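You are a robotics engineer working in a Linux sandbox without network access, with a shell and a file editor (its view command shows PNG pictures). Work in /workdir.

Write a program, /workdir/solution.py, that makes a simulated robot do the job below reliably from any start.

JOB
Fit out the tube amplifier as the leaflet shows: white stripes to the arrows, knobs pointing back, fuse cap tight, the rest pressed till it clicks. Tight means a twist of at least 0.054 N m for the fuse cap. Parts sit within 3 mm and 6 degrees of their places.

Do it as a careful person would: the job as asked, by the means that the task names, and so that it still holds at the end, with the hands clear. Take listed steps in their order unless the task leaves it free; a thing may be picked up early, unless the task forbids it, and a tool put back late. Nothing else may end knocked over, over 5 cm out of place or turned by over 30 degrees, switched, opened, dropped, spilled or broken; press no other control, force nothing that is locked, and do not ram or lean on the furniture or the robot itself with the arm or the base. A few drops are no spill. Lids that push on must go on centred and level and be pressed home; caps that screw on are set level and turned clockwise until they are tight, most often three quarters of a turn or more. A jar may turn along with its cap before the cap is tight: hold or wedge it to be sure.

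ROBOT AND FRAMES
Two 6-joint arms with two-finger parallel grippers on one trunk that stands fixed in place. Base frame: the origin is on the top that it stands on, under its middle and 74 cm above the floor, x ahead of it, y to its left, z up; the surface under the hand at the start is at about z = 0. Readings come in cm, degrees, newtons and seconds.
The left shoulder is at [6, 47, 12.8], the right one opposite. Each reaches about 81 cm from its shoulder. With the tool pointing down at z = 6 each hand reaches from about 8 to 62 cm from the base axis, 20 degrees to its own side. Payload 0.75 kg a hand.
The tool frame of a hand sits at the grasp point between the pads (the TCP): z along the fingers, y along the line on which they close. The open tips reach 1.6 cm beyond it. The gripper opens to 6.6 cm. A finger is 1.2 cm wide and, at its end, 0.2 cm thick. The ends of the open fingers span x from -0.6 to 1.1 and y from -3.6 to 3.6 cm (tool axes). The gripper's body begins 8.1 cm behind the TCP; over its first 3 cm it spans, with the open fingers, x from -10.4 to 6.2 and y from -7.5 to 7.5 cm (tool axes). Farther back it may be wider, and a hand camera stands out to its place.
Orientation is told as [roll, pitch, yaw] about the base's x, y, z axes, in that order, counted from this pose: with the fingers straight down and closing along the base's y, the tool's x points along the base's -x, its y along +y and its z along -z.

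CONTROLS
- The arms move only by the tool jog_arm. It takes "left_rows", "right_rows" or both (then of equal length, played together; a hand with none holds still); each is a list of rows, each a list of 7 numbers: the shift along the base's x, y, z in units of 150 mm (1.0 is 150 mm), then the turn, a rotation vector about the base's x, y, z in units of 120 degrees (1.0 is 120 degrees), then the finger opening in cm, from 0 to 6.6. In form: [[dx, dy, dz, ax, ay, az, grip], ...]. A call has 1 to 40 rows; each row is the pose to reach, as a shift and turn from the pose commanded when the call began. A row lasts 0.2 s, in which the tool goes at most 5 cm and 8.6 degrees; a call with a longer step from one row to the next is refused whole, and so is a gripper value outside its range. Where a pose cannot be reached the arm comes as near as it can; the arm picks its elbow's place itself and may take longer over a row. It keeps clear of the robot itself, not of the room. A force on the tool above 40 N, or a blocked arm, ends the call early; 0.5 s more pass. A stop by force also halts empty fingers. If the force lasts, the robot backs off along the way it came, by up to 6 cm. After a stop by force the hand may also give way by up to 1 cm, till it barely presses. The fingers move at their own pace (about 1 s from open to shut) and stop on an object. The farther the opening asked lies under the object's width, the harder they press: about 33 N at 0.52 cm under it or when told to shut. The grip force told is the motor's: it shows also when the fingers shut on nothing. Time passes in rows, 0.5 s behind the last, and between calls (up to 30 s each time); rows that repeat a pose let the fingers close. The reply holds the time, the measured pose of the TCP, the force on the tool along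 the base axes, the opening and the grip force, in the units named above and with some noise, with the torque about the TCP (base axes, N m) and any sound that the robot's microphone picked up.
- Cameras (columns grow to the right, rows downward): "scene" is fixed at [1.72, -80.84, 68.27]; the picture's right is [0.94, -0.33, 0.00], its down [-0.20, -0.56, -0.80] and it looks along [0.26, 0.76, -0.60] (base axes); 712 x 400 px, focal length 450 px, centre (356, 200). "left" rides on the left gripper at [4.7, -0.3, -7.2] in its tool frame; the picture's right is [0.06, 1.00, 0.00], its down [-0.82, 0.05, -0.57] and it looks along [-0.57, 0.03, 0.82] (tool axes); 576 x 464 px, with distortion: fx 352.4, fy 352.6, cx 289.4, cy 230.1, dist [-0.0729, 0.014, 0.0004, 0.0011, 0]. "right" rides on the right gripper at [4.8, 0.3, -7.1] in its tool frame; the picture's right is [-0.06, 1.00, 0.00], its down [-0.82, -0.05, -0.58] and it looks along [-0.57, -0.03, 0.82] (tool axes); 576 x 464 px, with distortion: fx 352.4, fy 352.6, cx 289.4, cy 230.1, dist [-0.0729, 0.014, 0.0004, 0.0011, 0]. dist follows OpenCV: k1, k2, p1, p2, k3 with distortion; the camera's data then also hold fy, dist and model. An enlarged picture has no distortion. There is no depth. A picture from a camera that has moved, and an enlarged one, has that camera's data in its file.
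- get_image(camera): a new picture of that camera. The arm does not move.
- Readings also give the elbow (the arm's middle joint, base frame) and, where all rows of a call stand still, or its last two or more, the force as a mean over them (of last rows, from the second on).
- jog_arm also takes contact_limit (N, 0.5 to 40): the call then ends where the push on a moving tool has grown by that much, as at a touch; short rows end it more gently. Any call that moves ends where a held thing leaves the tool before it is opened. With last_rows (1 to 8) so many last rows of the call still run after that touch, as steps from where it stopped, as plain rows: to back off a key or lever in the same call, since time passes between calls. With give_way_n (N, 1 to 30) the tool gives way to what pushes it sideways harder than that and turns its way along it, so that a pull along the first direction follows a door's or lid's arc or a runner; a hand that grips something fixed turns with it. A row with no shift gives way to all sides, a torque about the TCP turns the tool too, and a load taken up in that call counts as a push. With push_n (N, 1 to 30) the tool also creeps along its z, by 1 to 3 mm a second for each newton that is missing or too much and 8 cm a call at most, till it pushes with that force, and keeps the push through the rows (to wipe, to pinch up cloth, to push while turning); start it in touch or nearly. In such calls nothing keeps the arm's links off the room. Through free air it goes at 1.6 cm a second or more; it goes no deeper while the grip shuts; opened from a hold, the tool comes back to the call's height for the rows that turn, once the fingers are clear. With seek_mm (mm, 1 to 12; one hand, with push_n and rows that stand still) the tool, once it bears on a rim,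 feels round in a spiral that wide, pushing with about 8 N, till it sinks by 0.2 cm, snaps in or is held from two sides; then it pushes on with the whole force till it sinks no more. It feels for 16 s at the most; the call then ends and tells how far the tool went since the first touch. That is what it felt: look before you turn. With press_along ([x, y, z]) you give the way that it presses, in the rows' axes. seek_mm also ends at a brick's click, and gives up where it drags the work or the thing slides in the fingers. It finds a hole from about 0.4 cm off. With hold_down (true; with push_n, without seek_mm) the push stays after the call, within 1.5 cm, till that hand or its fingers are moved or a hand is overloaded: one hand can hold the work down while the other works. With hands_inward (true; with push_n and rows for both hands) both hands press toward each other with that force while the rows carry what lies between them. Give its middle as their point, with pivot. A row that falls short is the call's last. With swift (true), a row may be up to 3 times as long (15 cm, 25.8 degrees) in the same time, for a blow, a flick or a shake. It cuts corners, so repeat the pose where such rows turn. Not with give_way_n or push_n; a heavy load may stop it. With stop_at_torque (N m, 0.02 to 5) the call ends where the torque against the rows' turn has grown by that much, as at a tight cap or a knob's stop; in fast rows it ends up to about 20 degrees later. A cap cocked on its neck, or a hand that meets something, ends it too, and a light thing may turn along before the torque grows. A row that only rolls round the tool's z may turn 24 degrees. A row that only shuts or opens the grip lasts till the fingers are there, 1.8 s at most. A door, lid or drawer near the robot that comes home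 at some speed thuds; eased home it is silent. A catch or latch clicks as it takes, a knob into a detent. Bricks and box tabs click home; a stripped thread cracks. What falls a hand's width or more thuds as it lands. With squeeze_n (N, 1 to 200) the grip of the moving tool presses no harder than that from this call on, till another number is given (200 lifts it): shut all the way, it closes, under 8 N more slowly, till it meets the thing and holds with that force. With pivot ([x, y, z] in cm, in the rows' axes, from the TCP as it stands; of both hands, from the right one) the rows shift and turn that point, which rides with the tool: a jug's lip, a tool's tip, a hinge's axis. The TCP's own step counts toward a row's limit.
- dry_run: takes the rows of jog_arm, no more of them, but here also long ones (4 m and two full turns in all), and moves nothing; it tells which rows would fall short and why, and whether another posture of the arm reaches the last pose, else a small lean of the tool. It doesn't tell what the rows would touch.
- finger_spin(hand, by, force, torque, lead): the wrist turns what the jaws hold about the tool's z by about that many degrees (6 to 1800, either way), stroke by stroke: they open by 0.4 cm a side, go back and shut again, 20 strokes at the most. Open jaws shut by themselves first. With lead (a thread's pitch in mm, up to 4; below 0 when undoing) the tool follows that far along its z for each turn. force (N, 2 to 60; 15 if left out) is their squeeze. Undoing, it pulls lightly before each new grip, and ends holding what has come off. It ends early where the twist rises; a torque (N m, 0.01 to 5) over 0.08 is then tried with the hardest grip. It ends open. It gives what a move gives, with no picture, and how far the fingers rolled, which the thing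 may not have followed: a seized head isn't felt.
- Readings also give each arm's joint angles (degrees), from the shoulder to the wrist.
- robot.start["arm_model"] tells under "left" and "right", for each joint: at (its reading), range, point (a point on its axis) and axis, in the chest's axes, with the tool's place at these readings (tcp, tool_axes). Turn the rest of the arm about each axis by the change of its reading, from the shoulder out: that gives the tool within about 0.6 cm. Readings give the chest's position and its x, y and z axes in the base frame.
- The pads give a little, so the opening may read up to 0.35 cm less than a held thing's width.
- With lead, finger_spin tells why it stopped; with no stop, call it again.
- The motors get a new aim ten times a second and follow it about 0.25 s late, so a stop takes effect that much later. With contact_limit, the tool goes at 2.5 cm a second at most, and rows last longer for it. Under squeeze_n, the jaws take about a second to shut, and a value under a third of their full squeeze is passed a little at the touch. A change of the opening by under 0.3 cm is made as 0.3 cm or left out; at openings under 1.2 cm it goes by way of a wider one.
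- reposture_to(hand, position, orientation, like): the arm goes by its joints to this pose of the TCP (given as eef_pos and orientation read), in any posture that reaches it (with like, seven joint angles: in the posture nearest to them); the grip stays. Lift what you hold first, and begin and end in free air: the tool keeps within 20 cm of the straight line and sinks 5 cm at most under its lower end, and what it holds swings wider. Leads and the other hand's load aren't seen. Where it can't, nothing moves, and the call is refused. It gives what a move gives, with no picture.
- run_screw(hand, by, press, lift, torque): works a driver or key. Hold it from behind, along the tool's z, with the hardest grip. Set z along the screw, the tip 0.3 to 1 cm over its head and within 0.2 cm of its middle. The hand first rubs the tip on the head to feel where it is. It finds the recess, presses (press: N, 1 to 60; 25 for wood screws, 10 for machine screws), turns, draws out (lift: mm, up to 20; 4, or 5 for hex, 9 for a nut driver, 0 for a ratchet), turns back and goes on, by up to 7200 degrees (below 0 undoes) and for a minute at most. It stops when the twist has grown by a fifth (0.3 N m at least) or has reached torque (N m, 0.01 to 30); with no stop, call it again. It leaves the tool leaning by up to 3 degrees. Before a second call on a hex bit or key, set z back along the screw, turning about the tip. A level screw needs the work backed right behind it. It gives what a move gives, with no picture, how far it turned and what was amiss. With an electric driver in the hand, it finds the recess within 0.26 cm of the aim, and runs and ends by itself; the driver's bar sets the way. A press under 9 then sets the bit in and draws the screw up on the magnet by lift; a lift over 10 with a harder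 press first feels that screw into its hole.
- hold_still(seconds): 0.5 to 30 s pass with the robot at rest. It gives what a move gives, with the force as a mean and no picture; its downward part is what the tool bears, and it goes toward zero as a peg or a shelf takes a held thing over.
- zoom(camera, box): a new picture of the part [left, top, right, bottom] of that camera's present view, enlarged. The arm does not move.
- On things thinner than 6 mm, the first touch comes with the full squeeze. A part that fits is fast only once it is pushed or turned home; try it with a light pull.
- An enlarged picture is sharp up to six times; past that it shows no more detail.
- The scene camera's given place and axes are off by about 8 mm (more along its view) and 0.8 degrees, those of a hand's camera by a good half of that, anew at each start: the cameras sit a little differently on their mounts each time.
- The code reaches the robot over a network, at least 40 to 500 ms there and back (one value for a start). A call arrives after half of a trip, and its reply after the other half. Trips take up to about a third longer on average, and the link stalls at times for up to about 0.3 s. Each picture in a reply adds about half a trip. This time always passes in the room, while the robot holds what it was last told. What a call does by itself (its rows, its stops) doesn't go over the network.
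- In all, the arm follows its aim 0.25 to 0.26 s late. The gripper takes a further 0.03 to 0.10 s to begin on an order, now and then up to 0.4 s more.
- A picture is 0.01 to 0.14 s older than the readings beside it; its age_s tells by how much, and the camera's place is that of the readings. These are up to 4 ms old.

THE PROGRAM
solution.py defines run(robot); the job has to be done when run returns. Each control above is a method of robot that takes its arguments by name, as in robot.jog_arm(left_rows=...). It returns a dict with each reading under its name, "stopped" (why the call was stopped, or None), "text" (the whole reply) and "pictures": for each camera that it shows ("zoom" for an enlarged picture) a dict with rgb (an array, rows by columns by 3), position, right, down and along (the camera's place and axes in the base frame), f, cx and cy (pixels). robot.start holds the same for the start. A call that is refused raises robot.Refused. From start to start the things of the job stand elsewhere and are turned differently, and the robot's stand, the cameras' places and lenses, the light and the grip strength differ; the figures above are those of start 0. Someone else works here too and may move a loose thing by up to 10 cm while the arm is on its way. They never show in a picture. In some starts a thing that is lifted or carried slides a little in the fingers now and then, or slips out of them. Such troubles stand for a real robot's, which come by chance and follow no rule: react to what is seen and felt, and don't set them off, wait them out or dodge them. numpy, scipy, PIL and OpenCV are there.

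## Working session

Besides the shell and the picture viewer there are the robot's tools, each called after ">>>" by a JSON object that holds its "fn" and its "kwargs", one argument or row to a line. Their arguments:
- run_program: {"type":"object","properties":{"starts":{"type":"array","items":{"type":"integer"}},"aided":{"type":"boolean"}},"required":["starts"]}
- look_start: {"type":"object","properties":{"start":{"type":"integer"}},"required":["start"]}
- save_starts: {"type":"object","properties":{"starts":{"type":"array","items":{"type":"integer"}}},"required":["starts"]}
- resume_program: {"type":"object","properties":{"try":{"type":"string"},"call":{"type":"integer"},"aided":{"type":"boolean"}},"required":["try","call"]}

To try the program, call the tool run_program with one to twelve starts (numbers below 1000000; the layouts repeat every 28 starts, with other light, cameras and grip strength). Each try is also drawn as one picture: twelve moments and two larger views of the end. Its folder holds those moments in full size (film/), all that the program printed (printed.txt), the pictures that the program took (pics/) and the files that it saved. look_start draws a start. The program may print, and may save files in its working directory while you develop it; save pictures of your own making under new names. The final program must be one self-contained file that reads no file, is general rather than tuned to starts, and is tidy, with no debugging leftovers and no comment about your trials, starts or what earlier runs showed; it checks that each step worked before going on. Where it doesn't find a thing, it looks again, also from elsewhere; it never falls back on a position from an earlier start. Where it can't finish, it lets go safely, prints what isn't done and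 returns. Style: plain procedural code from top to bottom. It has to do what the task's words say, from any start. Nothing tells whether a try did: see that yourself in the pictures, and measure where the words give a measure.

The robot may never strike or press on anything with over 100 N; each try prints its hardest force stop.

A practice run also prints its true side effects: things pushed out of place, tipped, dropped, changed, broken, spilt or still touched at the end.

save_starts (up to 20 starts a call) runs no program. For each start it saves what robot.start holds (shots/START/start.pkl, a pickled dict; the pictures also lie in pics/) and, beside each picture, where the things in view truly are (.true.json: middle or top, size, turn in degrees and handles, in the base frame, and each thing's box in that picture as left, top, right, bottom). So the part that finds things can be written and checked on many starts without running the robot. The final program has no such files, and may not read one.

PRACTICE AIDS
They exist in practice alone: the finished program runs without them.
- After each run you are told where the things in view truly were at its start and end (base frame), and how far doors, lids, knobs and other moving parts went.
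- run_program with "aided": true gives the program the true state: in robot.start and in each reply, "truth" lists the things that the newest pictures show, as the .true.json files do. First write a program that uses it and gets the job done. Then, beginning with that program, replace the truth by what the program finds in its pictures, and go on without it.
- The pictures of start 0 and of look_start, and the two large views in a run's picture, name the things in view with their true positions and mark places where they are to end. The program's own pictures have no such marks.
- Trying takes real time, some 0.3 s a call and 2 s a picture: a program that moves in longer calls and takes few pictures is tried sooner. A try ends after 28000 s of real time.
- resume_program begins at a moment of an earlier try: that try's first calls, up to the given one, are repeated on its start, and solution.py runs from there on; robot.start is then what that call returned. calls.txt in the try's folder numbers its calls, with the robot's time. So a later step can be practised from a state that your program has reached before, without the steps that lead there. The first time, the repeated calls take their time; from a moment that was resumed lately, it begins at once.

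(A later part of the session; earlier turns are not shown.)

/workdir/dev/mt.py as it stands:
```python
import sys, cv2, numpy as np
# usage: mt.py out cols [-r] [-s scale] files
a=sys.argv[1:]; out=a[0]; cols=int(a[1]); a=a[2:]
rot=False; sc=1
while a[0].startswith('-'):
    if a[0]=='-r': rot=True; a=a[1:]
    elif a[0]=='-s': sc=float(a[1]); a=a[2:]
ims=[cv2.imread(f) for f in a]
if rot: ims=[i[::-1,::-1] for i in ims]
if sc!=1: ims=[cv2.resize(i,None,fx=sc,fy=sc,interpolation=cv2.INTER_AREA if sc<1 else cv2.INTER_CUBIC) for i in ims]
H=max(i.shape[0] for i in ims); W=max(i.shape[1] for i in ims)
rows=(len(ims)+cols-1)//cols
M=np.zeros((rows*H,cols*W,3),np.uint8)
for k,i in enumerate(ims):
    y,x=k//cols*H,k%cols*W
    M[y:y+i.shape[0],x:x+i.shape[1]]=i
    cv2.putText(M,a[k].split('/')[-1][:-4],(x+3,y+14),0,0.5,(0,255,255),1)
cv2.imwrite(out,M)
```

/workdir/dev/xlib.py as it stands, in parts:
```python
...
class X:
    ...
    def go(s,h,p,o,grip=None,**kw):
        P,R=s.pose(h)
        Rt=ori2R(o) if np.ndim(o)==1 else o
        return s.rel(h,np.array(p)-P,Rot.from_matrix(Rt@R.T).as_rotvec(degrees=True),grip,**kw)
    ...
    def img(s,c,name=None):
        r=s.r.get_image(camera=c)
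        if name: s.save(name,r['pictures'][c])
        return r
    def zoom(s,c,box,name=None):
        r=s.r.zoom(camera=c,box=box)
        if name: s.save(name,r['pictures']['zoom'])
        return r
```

View /workdir/view/a.png

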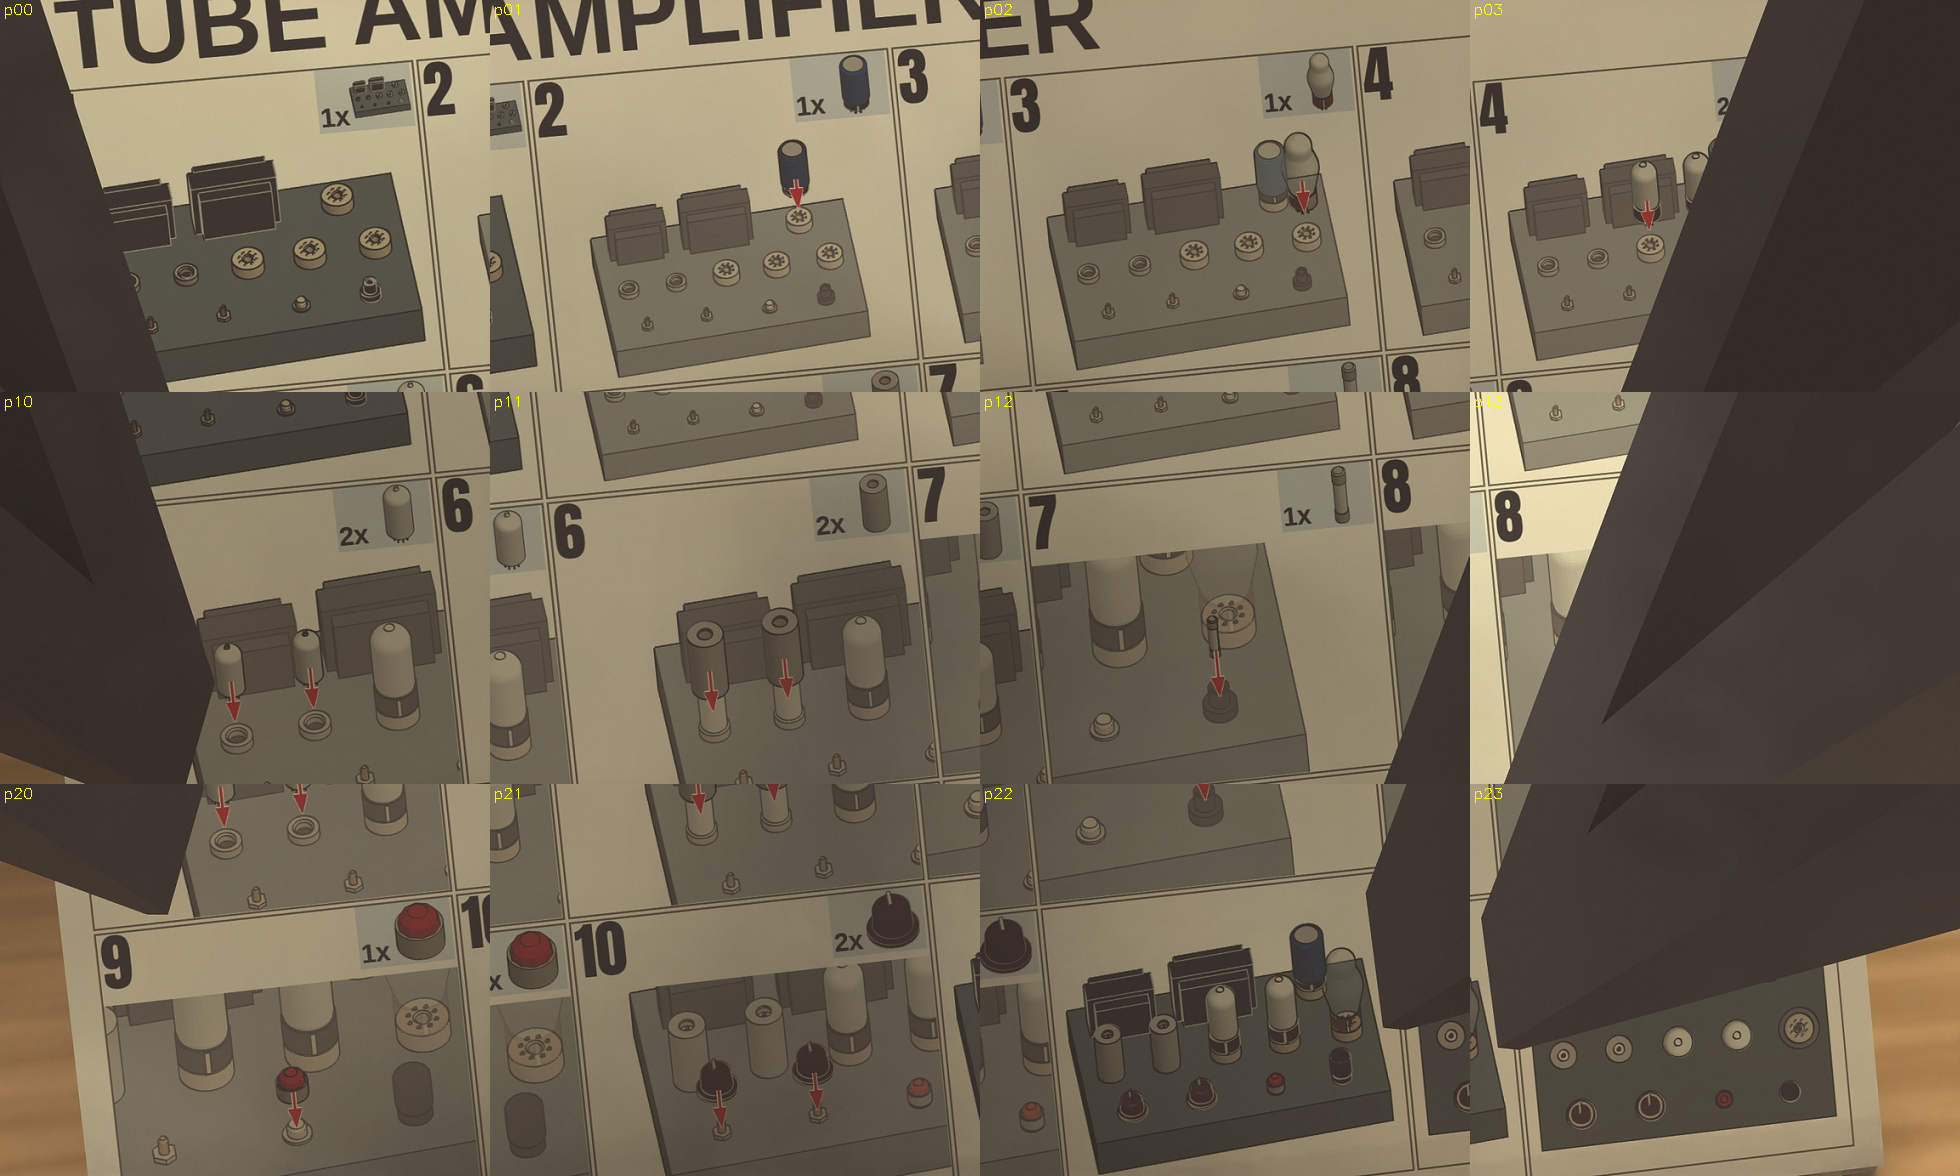

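View /workdir/view/b.png

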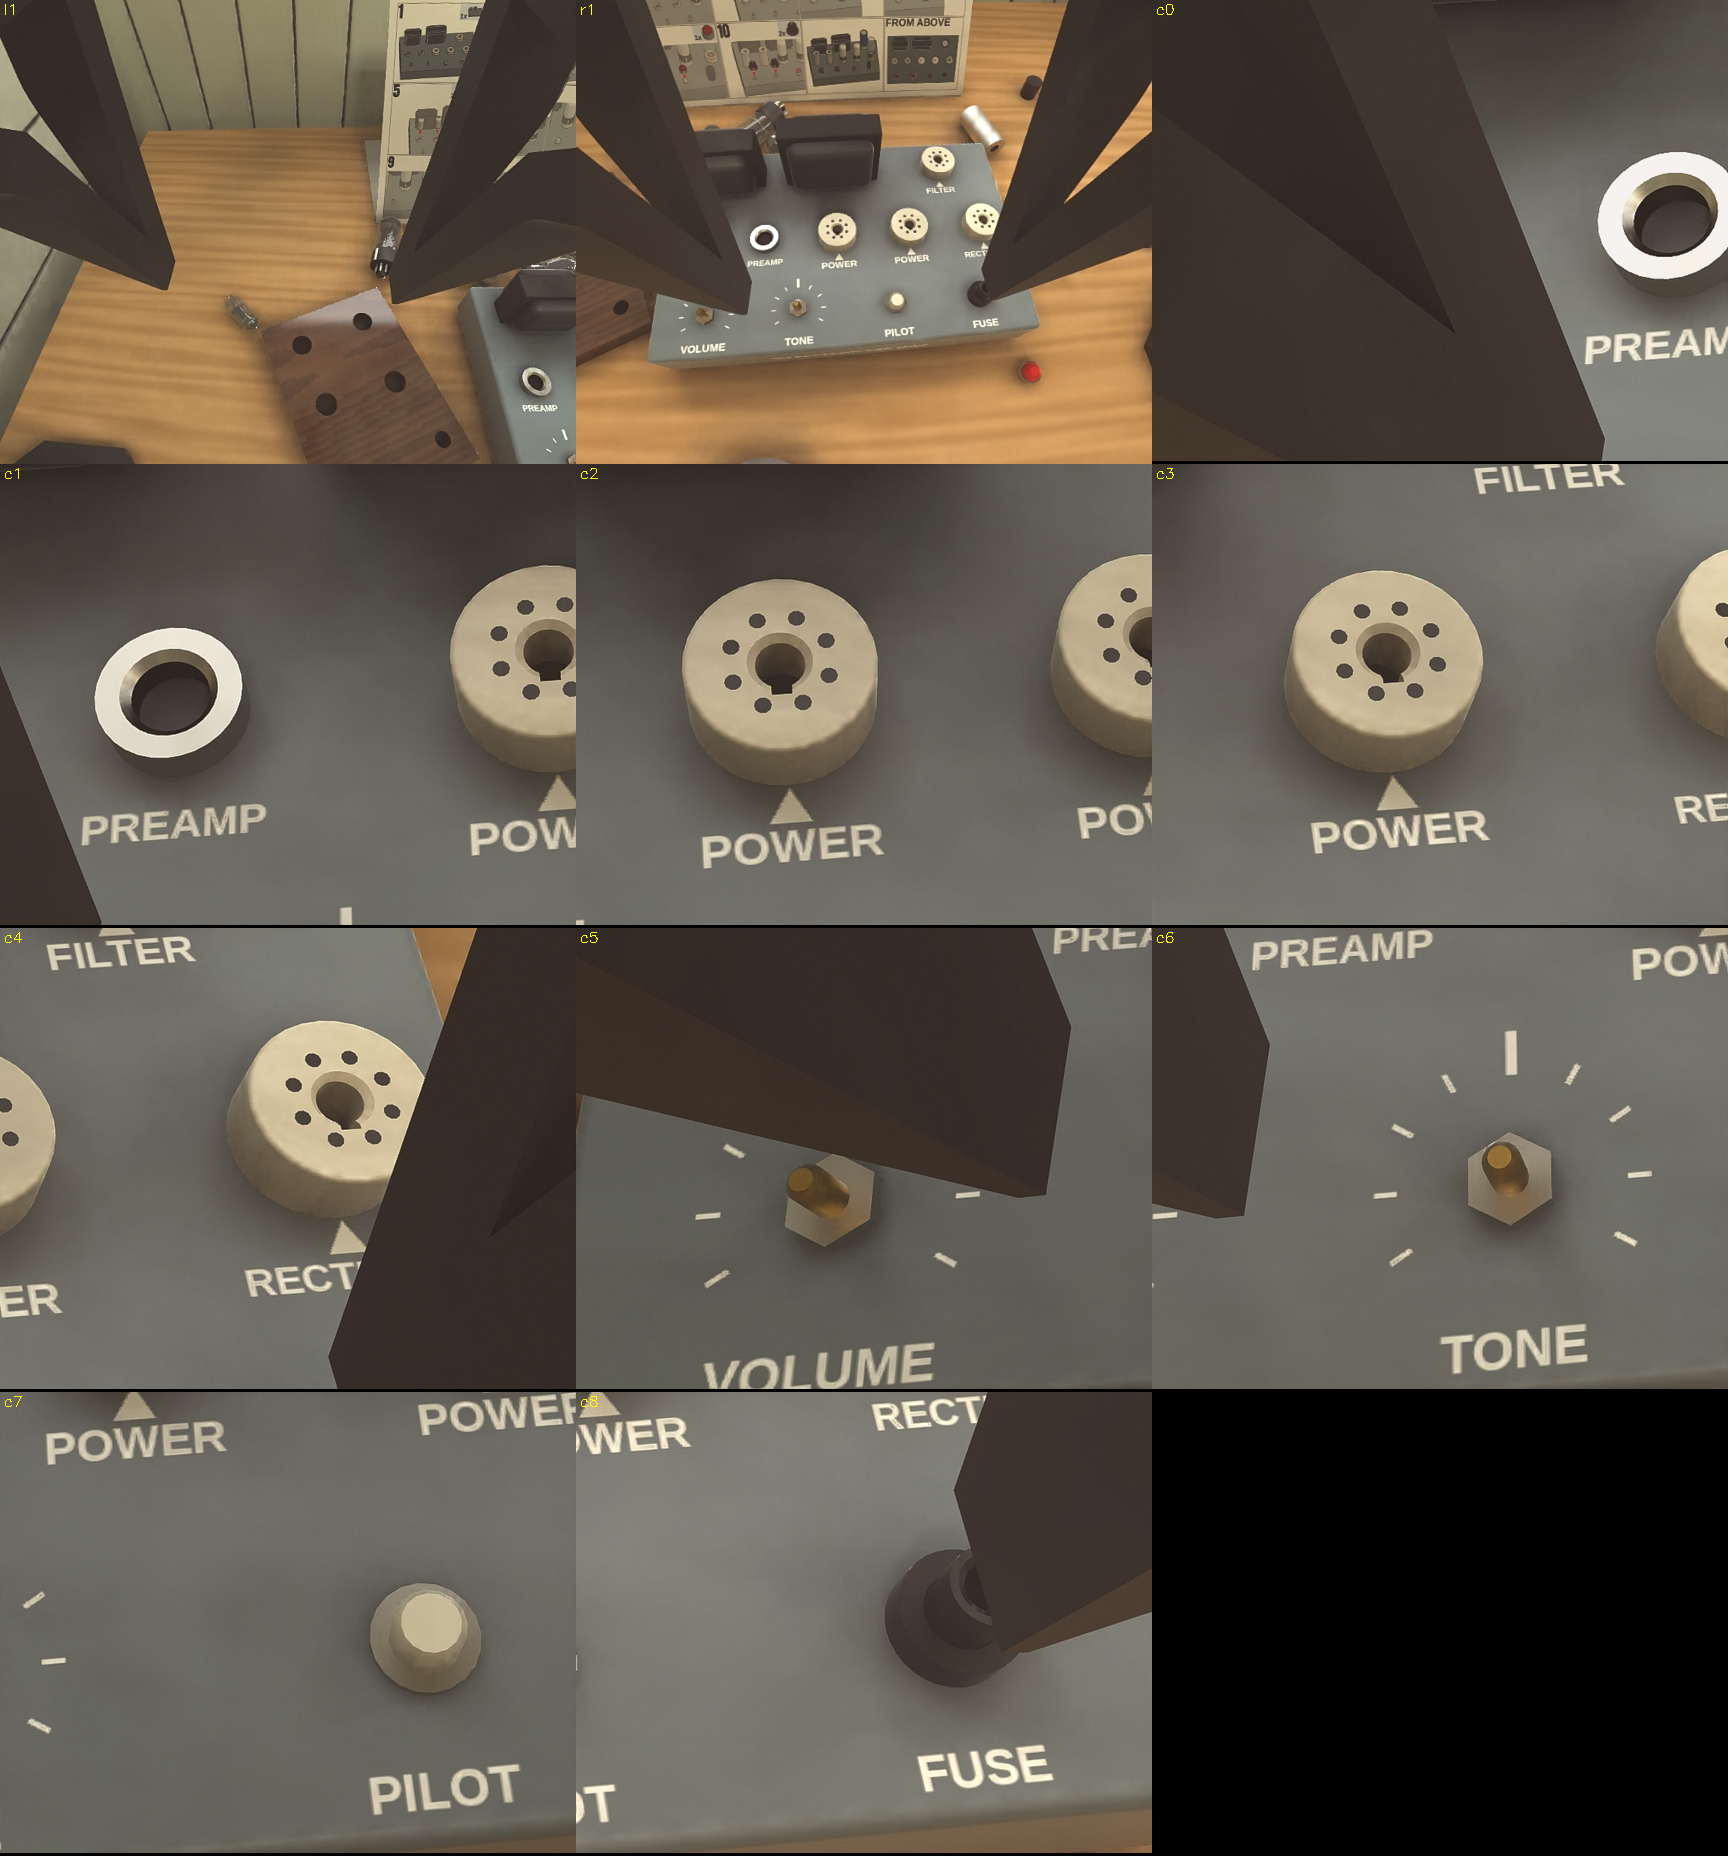

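```bash
cd /workdir; cat >> dev/xlib.py <<'E'
def proj(p,X):
    d=np.array(X)-p['position']; z=d@p['along']
    x,y=d@p['right']/z,d@p['down']/z
    if 'dist' in p:
        r2=x*x+y*y; k=1+p['dist'][0]*r2+p['dist'][1]*r2*r2; x*=k;y*=k
    return np.array([p['cx']+p['f']*x,p['cy']+p['f']*y])
def zat(x,c,pic,X,w,name):
    u=proj(pic,X); h=w*464/576
    b=[u[0]-w/2,u[1]-h/2,u[0]+w/2,u[1]+h/2]
    try: return x.zoom(c,[int(round(v)) for v in b],name)
    except Exception as e: print(name,e)
E
cat > dev/e1.py <<'E'
def run(robot):
    x=X(robot)
    def look(h,P,w,name,z=14,back=3):
        x.go(h,[P[0]-back,P[1],z+6],[0,0,0]) 
        x.go(h,[P[0]-back,P[1],z],[0,0,0])
        r=x.img(h); zat(x,h,r['pictures'][h],P,w,name)
        x.go(h,[P[0]-back,P[1],z+6],[0,0,0]) 
    look('left',[29.6,37.3,2.1],280,'a_rect')
    look('left',[23.8,42.3,1.0],150,'a_pre')
    look('left',[21.5,24.5,2.0],130,'a_fuse',z=10)
    look('left',[29,24.5,2.0],330,'a_block',z=20,back=6)
    look('left',[44.5,12.7,1.6],210,'a_pow',z=18,back=8)
    look('left',[3.2,14.8,1.8],200,'a_cap',back=0)
    look('right',[27.4,-33,1.4],170,'a_sh')
    look('right',[18.7,-37.1,1.4],110,'a_fc',z=10)
    look('right',[17.4,-30.4,1.0],110,'a_kn',z=10)
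E
cat dev/xlib.py dev/e1.py > solution.py
```

```text
(no output)
```

>>> {"fn": "run_program", "kwargs": {
  "starts": [0],
  "aided": true
}}

```text
start 0: the program ran to its end; ended at 37 s after 45 calls; force stops 0; side effects: none; picture: runs/007_start0/film.png
truly, at the start (base frame, cm): amplifier chassis middle [26.2, -7.9, 5.9], turned -90.0 degrees; filter capacitor middle [3.2, 14.8, 1.8], turned 171.0 degrees; brown-based rectifier tube middle [29.6, 37.3, 2.1], turned -75.0 degrees; black-based power tube middle [44.5, 12.7, 1.6], turned 1.0 degrees; black-based power tube middle [43.8, -3.6, 1.6], turned -173.0 degrees; small preamp tube middle [23.8, 42.3, 1.0], turned 7.0 degrees; small preamp tube middle [42.8, 29.4, 1.0], turned 47.0 degrees; tube shield middle [27.4, -33.0, 1.4], turned 84.0 degrees; tube shield middle [37.3, -44.6, 1.4], turned -74.0 degrees; fuse cap middle [18.7, -37.1, 1.4], turned 50.0 degrees; pilot lamp jewel middle [4.3, -12.3, 0.9], turned 55.0 degrees; pointer knob middle [41.9, -19.4, 1.0], turned 128.0 degrees; pointer knob middle [17.4, -30.4, 1.0], turned -108.0 degrees; drilled tube block middle [29.0, 24.5, 1.0], turned -90.0 degrees; amplifier leaflet middle [59.9, -2.6, 13.3], turned -89.0 degrees
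truly, at the end (base frame, cm): amplifier chassis middle [26.2, -7.9, 5.9], turned -90.0 degrees; glass fuse middle [21.5, 24.5, 2.0], turned -90.0 degrees; filter capacitor middle [3.2, 14.8, 1.8], turned 171.0 degrees; brown-based rectifier tube middle [29.6, 37.3, 2.1], turned -75.0 degrees; black-based power tube middle [44.5, 12.7, 1.6], turned 1.0 degrees; black-based power tube middle [43.8, -3.6, 1.6], turned -173.0 degrees; small preamp tube middle [23.8, 42.3, 1.0], turned 7.0 degrees; small preamp tube middle [42.8, 29.4, 1.0], turned 47.0 degrees; tube shield middle [27.4, -33.0, 1.4], turned 84.0 degrees; tube shield middle [37.3, -44.6, 1.4], turned -74.0 degrees; fuse cap middle [18.7, -37.1, 1.4], turned 50.0 degrees; pointer knob middle [41.9, -19.4, 1.0], turned 128.0 degrees; pointer knob middle [17.4, -30.4, 1.0], turned -108.0 degrees; drilled tube block middle [29.0, 24.5, 1.0], turned -90.0 degrees
```

```bash
cd /workdir; cd $(ls -d runs/* | tail -1); python3 ../../dev/mt.py ../../view/a.png 3 -r -s 0.8 a_*.png; cd ../..; python3 dev/mt.py view/b.png 5 -s 0.42 $(for s in $(seq 6 35); do echo shots/$s/pics/000_scene.png; done)
```

```text
(no output)
```

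View /workdir/view/a.png

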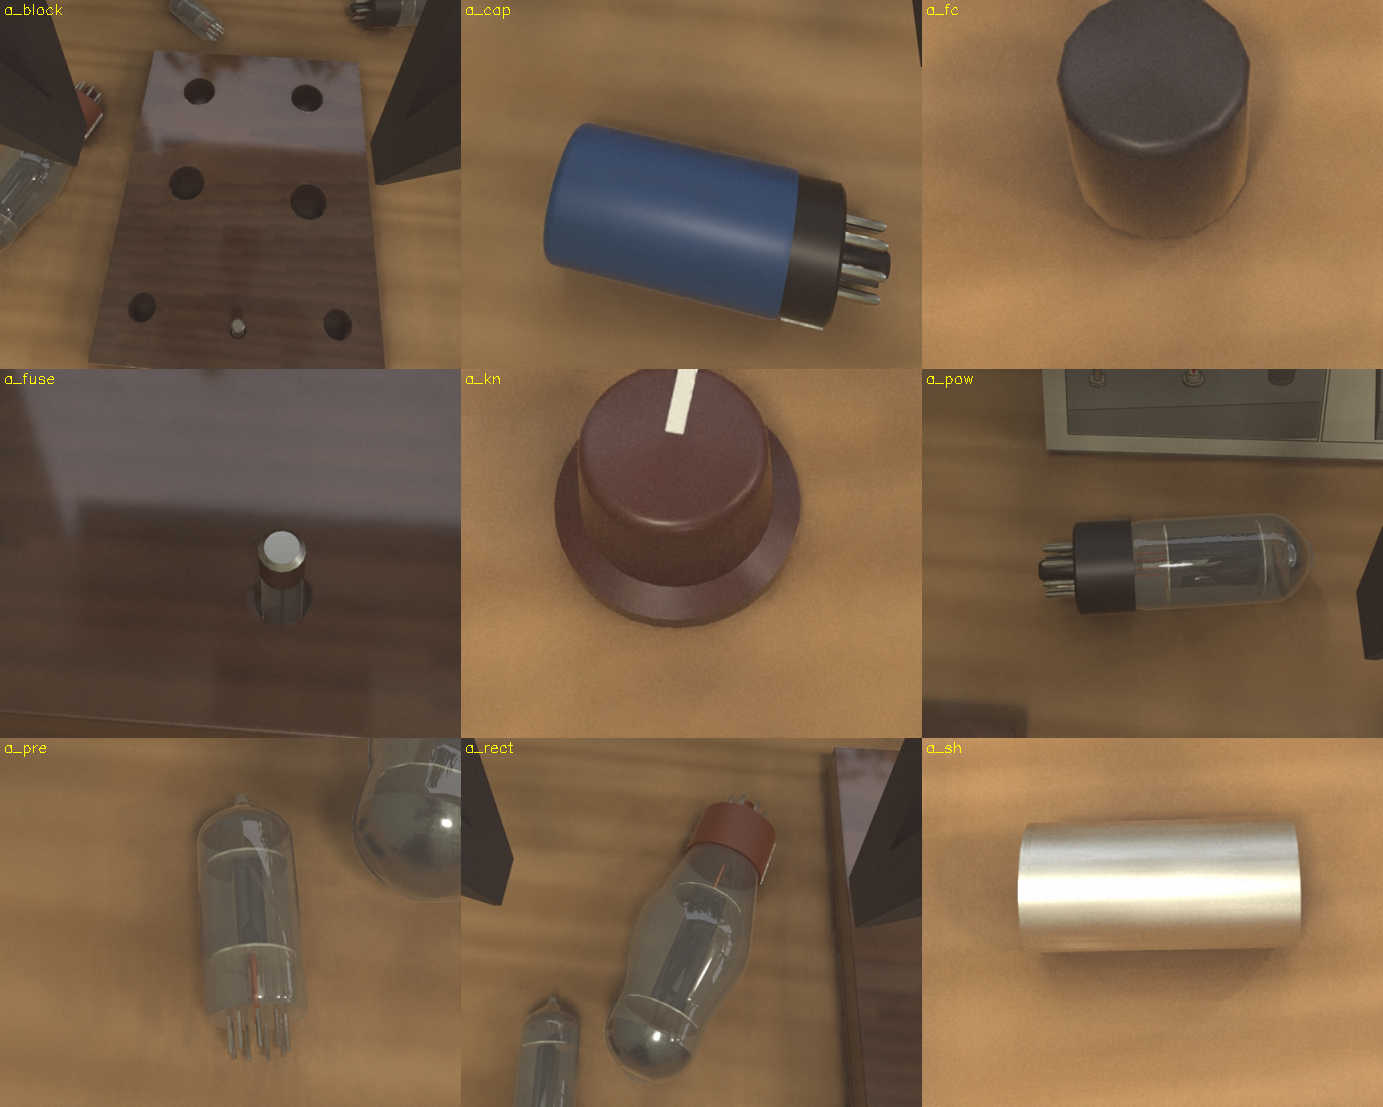

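View /workdir/view/b.png

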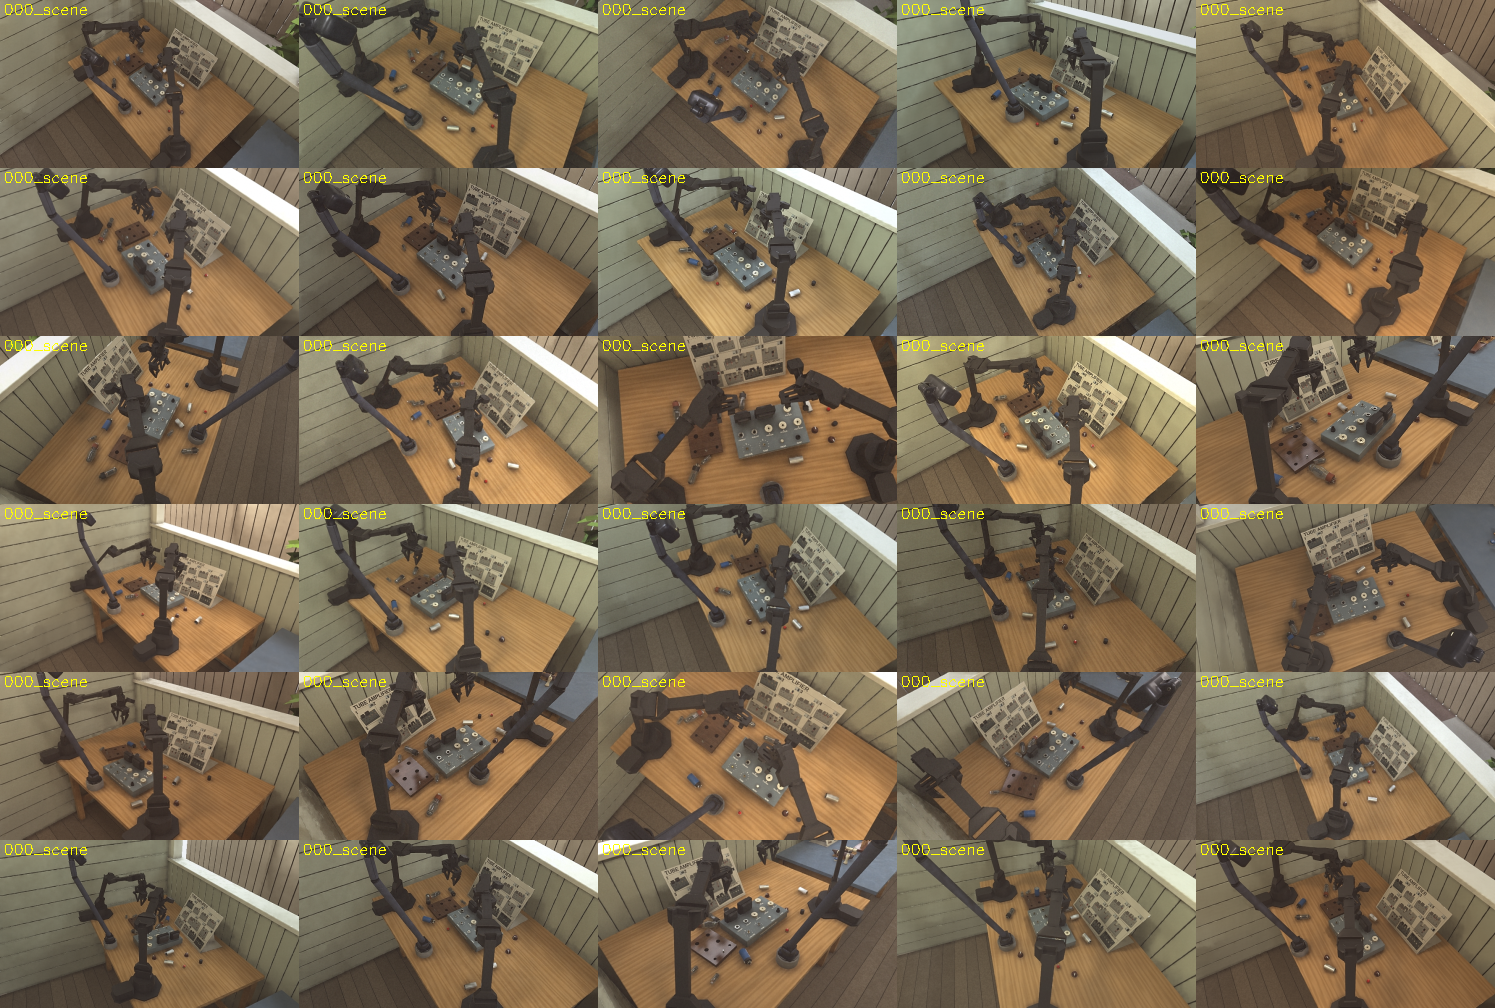

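```bash
cd /workdir
cat > dev/kin.py <<'E'
import numpy as np
from scipy.spatial.transform import Rotation as Rot
R0=np.diag([-1.,1,-1])
SH={'left':np.array([6,47,12.8]),'right':np.array([6,-47,12.8])}
SG={'left':np.array([-1,1,1,-1,1,-1]),'right':np.ones(6)}
LO=np.radians([-175,-104,2,-175,-105,-175]); HI=np.radians([175,70,178,175,126,175])
L1=np.hypot(30,5.955); A1=np.arctan2(5.955,30); L2=30.; L3=19.97
def Rz(a): c,s=np.cos(a),np.sin(a); return np.array([[c,-s,0],[s,c,0],[0,0,1]])
def Ry(a): c,s=np.cos(a),np.sin(a); return np.array([[c,0,s],[0,1,0],[-s,0,c]])
def Rx(a): c,s=np.cos(a),np.sin(a); return np.array([[1,0,0],[0,c,-s],[0,s,c]])
def TT(R,p): T=np.eye(4); T[:3,:3]=R; T[:3,3]=p; return T
def inv(T): return TT(T[:3,:3].T,-T[:3,:3].T@T[:3,3])
def fk(h,q):
    R=Rz(q[0]); p=SH[h]+L1*(R@Ry(q[1]+A1))[:,2]
    R=R@Ry(q[1]+q[2]); p=p+L2*R[:,2]
    R=R@Rz(q[3])@Ry(q[4])@Rz(q[5])
    return TT(R,p+L3*R[:,2])
def ik(h,T,near=None,lim=True):
    w=T[:3,3]-L3*T[:3,2]-SH[h]; d=np.linalg.norm(w)
    if d>L1+L2: return None
    q0=np.arctan2(w[1],w[0]); b=np.arccos((d*d-L1*L1-L2*L2)/(2*L1*L2))
    q1=np.arctan2(np.hypot(w[0],w[1]),w[2])-np.arctan2(L2*np.sin(b),L1+L2*np.cos(b))-A1
    q2=b+A1
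    M=(Rz(q0)@Ry(q1+q2)).T@T[:3,:3]
    q=np.array([q0,q1,q2,np.arctan2(M[1,2],M[0,2]),np.arccos(np.clip(M[2,2],-1,1)),np.arctan2(M[2,1],-M[2,0])])
    if lim and ((q<LO).any() or (q>HI).any()): return None
    return q
def readT(r,h): return TT(Rot.from_euler('xyz',r[h+'_orientation'],degrees=True).as_matrix()@R0,r[h+'_eef_pos'])
def readq(r,h): return np.radians(np.array(r[h+'_joint angles'])[[0,1,3,4,5,6]])*SG[h]
def camT(p): return TT(np.array([p['right'],p['down'],p['along']]).T,p['position'])
def rv(R): return Rot.from_matrix(R).as_rotvec()
E
cat > dev/t1.py <<'E'
from kin import *
import pickle
np.set_printoptions(precision=3,suppress=True,linewidth=160)
for s in range(0,40,4):
    d=pickle.load(open(f'../shots/{s}/start.pkl','rb'))
    for h in('left','right'):
        m=d['arm_model'][h]
        q=np.radians(np.array(m['at'])[[0,1,3,4,5,6]])*SG[h]
        T=fk(h,q); Tr=readT(d,h); p=d['pictures'][h]
        C=inv(Tr)@camT(p)
        print(s,h[0],m['point'][1],T[:3,3]-m['tcp']-[0,0,12.8],T[:3,3]-Tr[:3,3],np.degrees(rv(T[:3,:3]@Tr[:3,:3].T)),C[:3,3],np.degrees(rv(C[:3,:3])),p['f'],p['cx'],p['cy'],p['dist'][:2],p['rgb'].shape[:2])
E
cd dev; python3 t1.py
```

```text
0 l [6.0, 47.0, 0.0] [-0.003  0.001 -0.002] [-0.013  0.041 -0.002] [-0.043  0.085 -0.012] [ 4.735 -0.183 -7.076] [-27.934 -26.489  83.54 ] 352.4 289.4 230.1 [-0.073  0.014] (464, 576)
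0 r [6.0, -47.0, 0.0] [-0.005  0.005  0.   ] [0.005 0.015 0.01 ] [-0.045  0.002  0.094] [ 4.698  0.131 -7.118] [-26.807 -28.652  90.09 ] 352.4 289.4 230.1 [-0.073  0.014] (464, 576)
4 l [6.0, 47.0, 0.0] [-0.009  0.001  0.002] [ 0.001  0.001 -0.008] [ 0.009  0.036 -0.024] [ 4.746 -0.381 -7.062] [-28.059 -26.346  83.648] 352.4 289.4 230.1 [-0.073  0.014] (464, 576)
4 r [6.0, -47.0, 0.0] [-0.005  0.002 -0.001] [ 0.015  0.022 -0.011] [0.002 0.079 0.029] [ 4.784  0.45  -7.131] [-26.805 -28.432  90.289] 352.4 289.4 230.1 [-0.073  0.014] (464, 576)
8 l [6.0, 47.0, 0.0] [-0.002  0.003  0.008] [-0.012  0.003 -0.002] [ 0.021  0.063 -0.037] [ 4.675 -0.367 -7.089] [-28.088 -26.345  83.606] 352.4 289.4 230.1 [-0.073  0.014] (464, 576)
8 r [6.0, -47.0, 0.0] [-0.002  0.002  0.001] [-0.022 -0.008  0.011] [0.014 0.074 0.083] [ 4.912  0.359 -7.136] [-26.898 -28.451  90.139] 352.4 289.4 230.1 [-0.073  0.014] (464, 576)
12 l [6.0, 47.0, 0.0] [-0.01   0.002 -0.003] [ 0.    -0.008 -0.003] [ 0.026  0.081 -0.073] [ 4.676 -0.304 -7.109] [-28.213 -26.41   83.594] 352.4 289.4 230.1 [-0.073  0.014] (464, 576)
12 r [6.0, -47.0, 0.0] [-0.012 -0.001 -0.002] [-0.022  0.009 -0.002] [-0.049  0.054  0.042] [ 4.907  0.293 -7.117] [-26.949 -28.547  90.119] 352.4 289.4 230.1 [-0.073  0.014] (464, 576)
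16 l [6.0, 47.0, 0.0] [-0.006  0.001 -0.001] [-0.006  0.011 -0.011] [ 0.02   0.018 -0.08 ] [ 4.687 -0.283 -7.061] [-28.13  -26.469  83.755] 352.4 289.4 230.1 [-0.073  0.014] (464, 576)
16 r [6.0, -47.0, 0.0] [-0.002 -0.003  0.006] [-0.012  0.027  0.006] [-0.014  0.094  0.007] [ 4.925  0.252 -7.125] [-26.838 -28.504  90.354] 352.4 289.4 230.1 [-0.073  0.014] (464, 576)
20 l [6.0, 47.0, 0.0] [-0.004  0.001  0.01 ] [-0.014  0.001  0.03 ] [ 0.008  0.032 -0.022] [ 4.847 -0.241 -7.118] [-28.113 -26.383  83.688] 352.4 289.4 230.1 [-0.073  0.014] (464, 576)
20 r [6.0, -47.0, 0.0] [-0.006  0.003 -0.003] [0.014 0.013 0.007] [0.037 0.029 0.104] [ 4.549  0.241 -7.122] [-26.956 -28.458  90.238] 352.4 289.4 230.1 [-0.073  0.014] (464, 576)
24 l [6.0, 47.0, 0.0] [-0.001 -0.     0.001] [-0.021 -0.    -0.019] [-0.036  0.077 -0.064] [ 4.691 -0.249 -7.071] [-28.039 -26.466  83.704] 352.4 289.4 230.1 [-0.073  0.014] (464, 576)
24 r [6.0, -47.0, 0.0] [-0.01  -0.001 -0.003] [-0.01   0.009 -0.023] [-0.003  0.076  0.082] [ 4.852  0.168 -7.094] [-26.861 -28.522  90.231] 352.4 289.4 230.1 [-0.073  0.014] (464, 576)
28 l [6.0, 47.0, 0.0] [-0.004 -0.005 -0.001] [-0.004  0.025 -0.001] [ 0.037  0.086 -0.058] [ 4.803 -0.203 -7.104] [-28.077 -26.393  83.698] 352.4 289.4 230.1 [-0.073  0.014] (464, 576)
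28 r [6.0, -47.0, 0.0] [-0.01   0.001 -0.001] [ 0.     0.021 -0.001] [-0.004  0.059  0.015] [ 4.645  0.207 -7.128] [-26.87  -28.547  90.292] 352.4 289.4 230.1 [-0.073  0.014] (464, 576)
32 l [6.0, 47.0, 0.0] [-0.002 -0.002  0.007] [-0.002  0.008  0.007] [ 0.019  0.072 -0.022] [ 4.806 -0.205 -7.086] [-28.033 -26.41   83.609] 352.4 289.4 230.1 [-0.073  0.014] (464, 576)
32 r [6.0, -47.0, 0.0] [-0.008  0.002  0.   ] [-0.008  0.002 -0.01 ] [0.002 0.07  0.041] [ 4.607  0.158 -7.1  ] [-26.796 -28.522  90.198] 352.4 289.4 230.1 [-0.073  0.014] (464, 576)
36 l [6.0, 47.0, 0.0] [-0.013 -0.004 -0.005] [ 0.007  0.016 -0.015] [-0.013  0.024 -0.036] [ 4.808 -0.275 -7.089] [-28.055 -26.523  83.69 ] 352.4 289.4 230.1 [-0.073  0.014] (464, 576)
36 r [6.0, -47.0, 0.0] [-0.002 -0.004 -0.006] [-0.002  0.016 -0.016] [-0.011  0.018  0.007] [ 4.607  0.396 -7.086] [-26.87  -28.635  90.297] 352.4 289.4 230.1 [-0.073  0.014] (464, 576)
```

```bash
cd /workdir; cat > dev/x2.py <<'E'
import pickle, cv2, time
LOG=[]
S={}
def strip(r): return {k:({c:{a:b for a,b in p.items() if a!='rgb'} for c,p in v.items()} if k=='pictures' else v) for k,v in r.items()}
def init(robot):
    S['r']=robot; S['last']=robot.start; S['grip']={'left':6.6,'right':6.6}; S['n']=0
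    S['cmd']={h:readT(robot.start,h) for h in SH}
    LOG.append(('start',strip(robot.start)))
def rows_to(h,Ts,grip):
    C=S['cmd'][h]
    return [list((T[:3,3]-C[:3,3])/15)+list(np.degrees(rv(T[:3,:3]@C[:3,:3].T))/120)+[grip] for T in Ts]
def play(h,Ts,grip=None,**kw):
    if grip is not None: S['grip'][h]=grip
    for i in range(0,len(Ts),12):
        part=Ts[i:i+12]
        r=S['r'].jog_arm(**{h+'_rows':rows_to(h,part,S['grip'][h])},**kw)
        S['cmd'][h]=part[-1]; S['last']=r
        LOG.append(('jog',h,np.array(part),kw,strip(r)))
        if r['stopped'] or 'reach' in r['text']: print('!!',r['stopped'],[l for l in r['text'].split('\n') if ':' in l and not l.startswith(('left_','right_','chest','time'))])
    return r
def goq(h,q,grip=None,hold=0,**kw):
    q0=ik(h,S['cmd'][h],lim=False)
    n=1
    while True:
        Ts=[fk(h,q0+(q-q0)*i/n) for i in range(n+1)]
        if all(np.linalg.norm(a[:3,3]-b[:3,3])<4 and np.degrees(np.linalg.norm(rv(a[:3,:3]@b[:3,:3].T)))<8 for a,b in zip(Ts,Ts[1:])): break
        n+=1
    return play(h,Ts[1:]+[Ts[-1]]*hold,grip,**kw)
def goT(h,T,grip=None,hold=0,step=4,**kw):
    C=S['cmd'][h]; d=T[:3,3]-C[:3,3]; w=rv(T[:3,:3]@C[:3,:3].T)
    n=max(1,int(np.ceil(max(np.linalg.norm(d)/step,np.degrees(np.linalg.norm(w))/8))))
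    Ts=[TT(Rot.from_rotvec(w*i/n).as_matrix()@C[:3,:3],C[:3,3]+d*i/n) for i in range(1,n+1)]
    return play(h,Ts+[Ts[-1]]*hold,grip,**kw)
def pic(c,box=None,tag=''):
    r=S['r'].get_image(camera=c) if box is None else S['r'].zoom(camera=c,box=[int(round(b)) for b in box])
    p=r['pictures'][c if box is None else 'zoom']
    S['n']+=1; name=f"i{S['n']:03d}{tag}.png"; cv2.imwrite(name,p['rgb'][:,:,::-1])
    LOG.append(('pic',c,name,box,{k:v for k,v in p.items() if k!='rgb'},strip(S['last']),r.get('truth')))
    return p
def dump(): pickle.dump(LOG,open('log.pkl','wb'))
def truth(name,r=None):
    return [t for t in (r or S['last'])['truth'] if name in t['name']]
def lookT(h,target,dist,tilt,az,q6):
    """tool pose whose camera axis passes through target"""
    d=np.array(target)-SH[h]; a=np.arctan2(d[1],d[0])
    R=Rz(a+az)@Ry(np.pi-tilt)@Rz(az+q6)
    ax=R@np.array([-.57,0,.82]); up=R@np.array([.82,0,.57])
    c=np.array(target)-dist*(ax+0.2*up)
    return TT(R,c-R@np.array([4.7,0,-7.1]))
PARK={'left':np.radians([0,-40,110,0,100,0]),'right':np.radians([0,-40,110,0,100,0])}
E
cat > dev/e2.py <<'E'
def run(robot):
    init(robot); t0=time.time()
    ch=truth('chassis')[0]; c=np.array(ch['centre']); print(ch)
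    rng=np.random.default_rng(int(c[0]*100))
    for h in SH: goq(h,PARK[h])
    for h in SH:
        k=0
        while k<22:
            tg=np.array([c[0],c[1],5])+Rz(np.radians(ch['yaw']))@[rng.uniform(-8,8),rng.uniform(-5,1),0]
            T=lookT(h,tg,rng.uniform(22,34),np.radians(rng.uniform(-15,55)),np.radians(rng.uniform(-40,40)),np.radians(rng.uniform(-150,150)))
            q=ik(h,T)
            if q is None or (q<LO+.1).any() or (q>HI-.1).any() or q[2]<.5 or q[4]<.5: continue
            if T[2,3]<20 or T[0,3]>42 or T[0,3]<12 or (T@[-10.4,0,-9,1])[0]>46 or (T@[-10.4,0,-9,1])[0]<8 or (T[:3,:3]@[-.57,0,.82])[2]>-.65: continue
            k+=1
            goq(h,q); pic(h,None if k%2 else [0,0,576,464],h[0])
        goq(h,PARK[h])
    dump(); print(time.time()-t0)
E
cat dev/kin.py dev/x2.py dev/e2.py > solution.py
```

```text
(no output)
```

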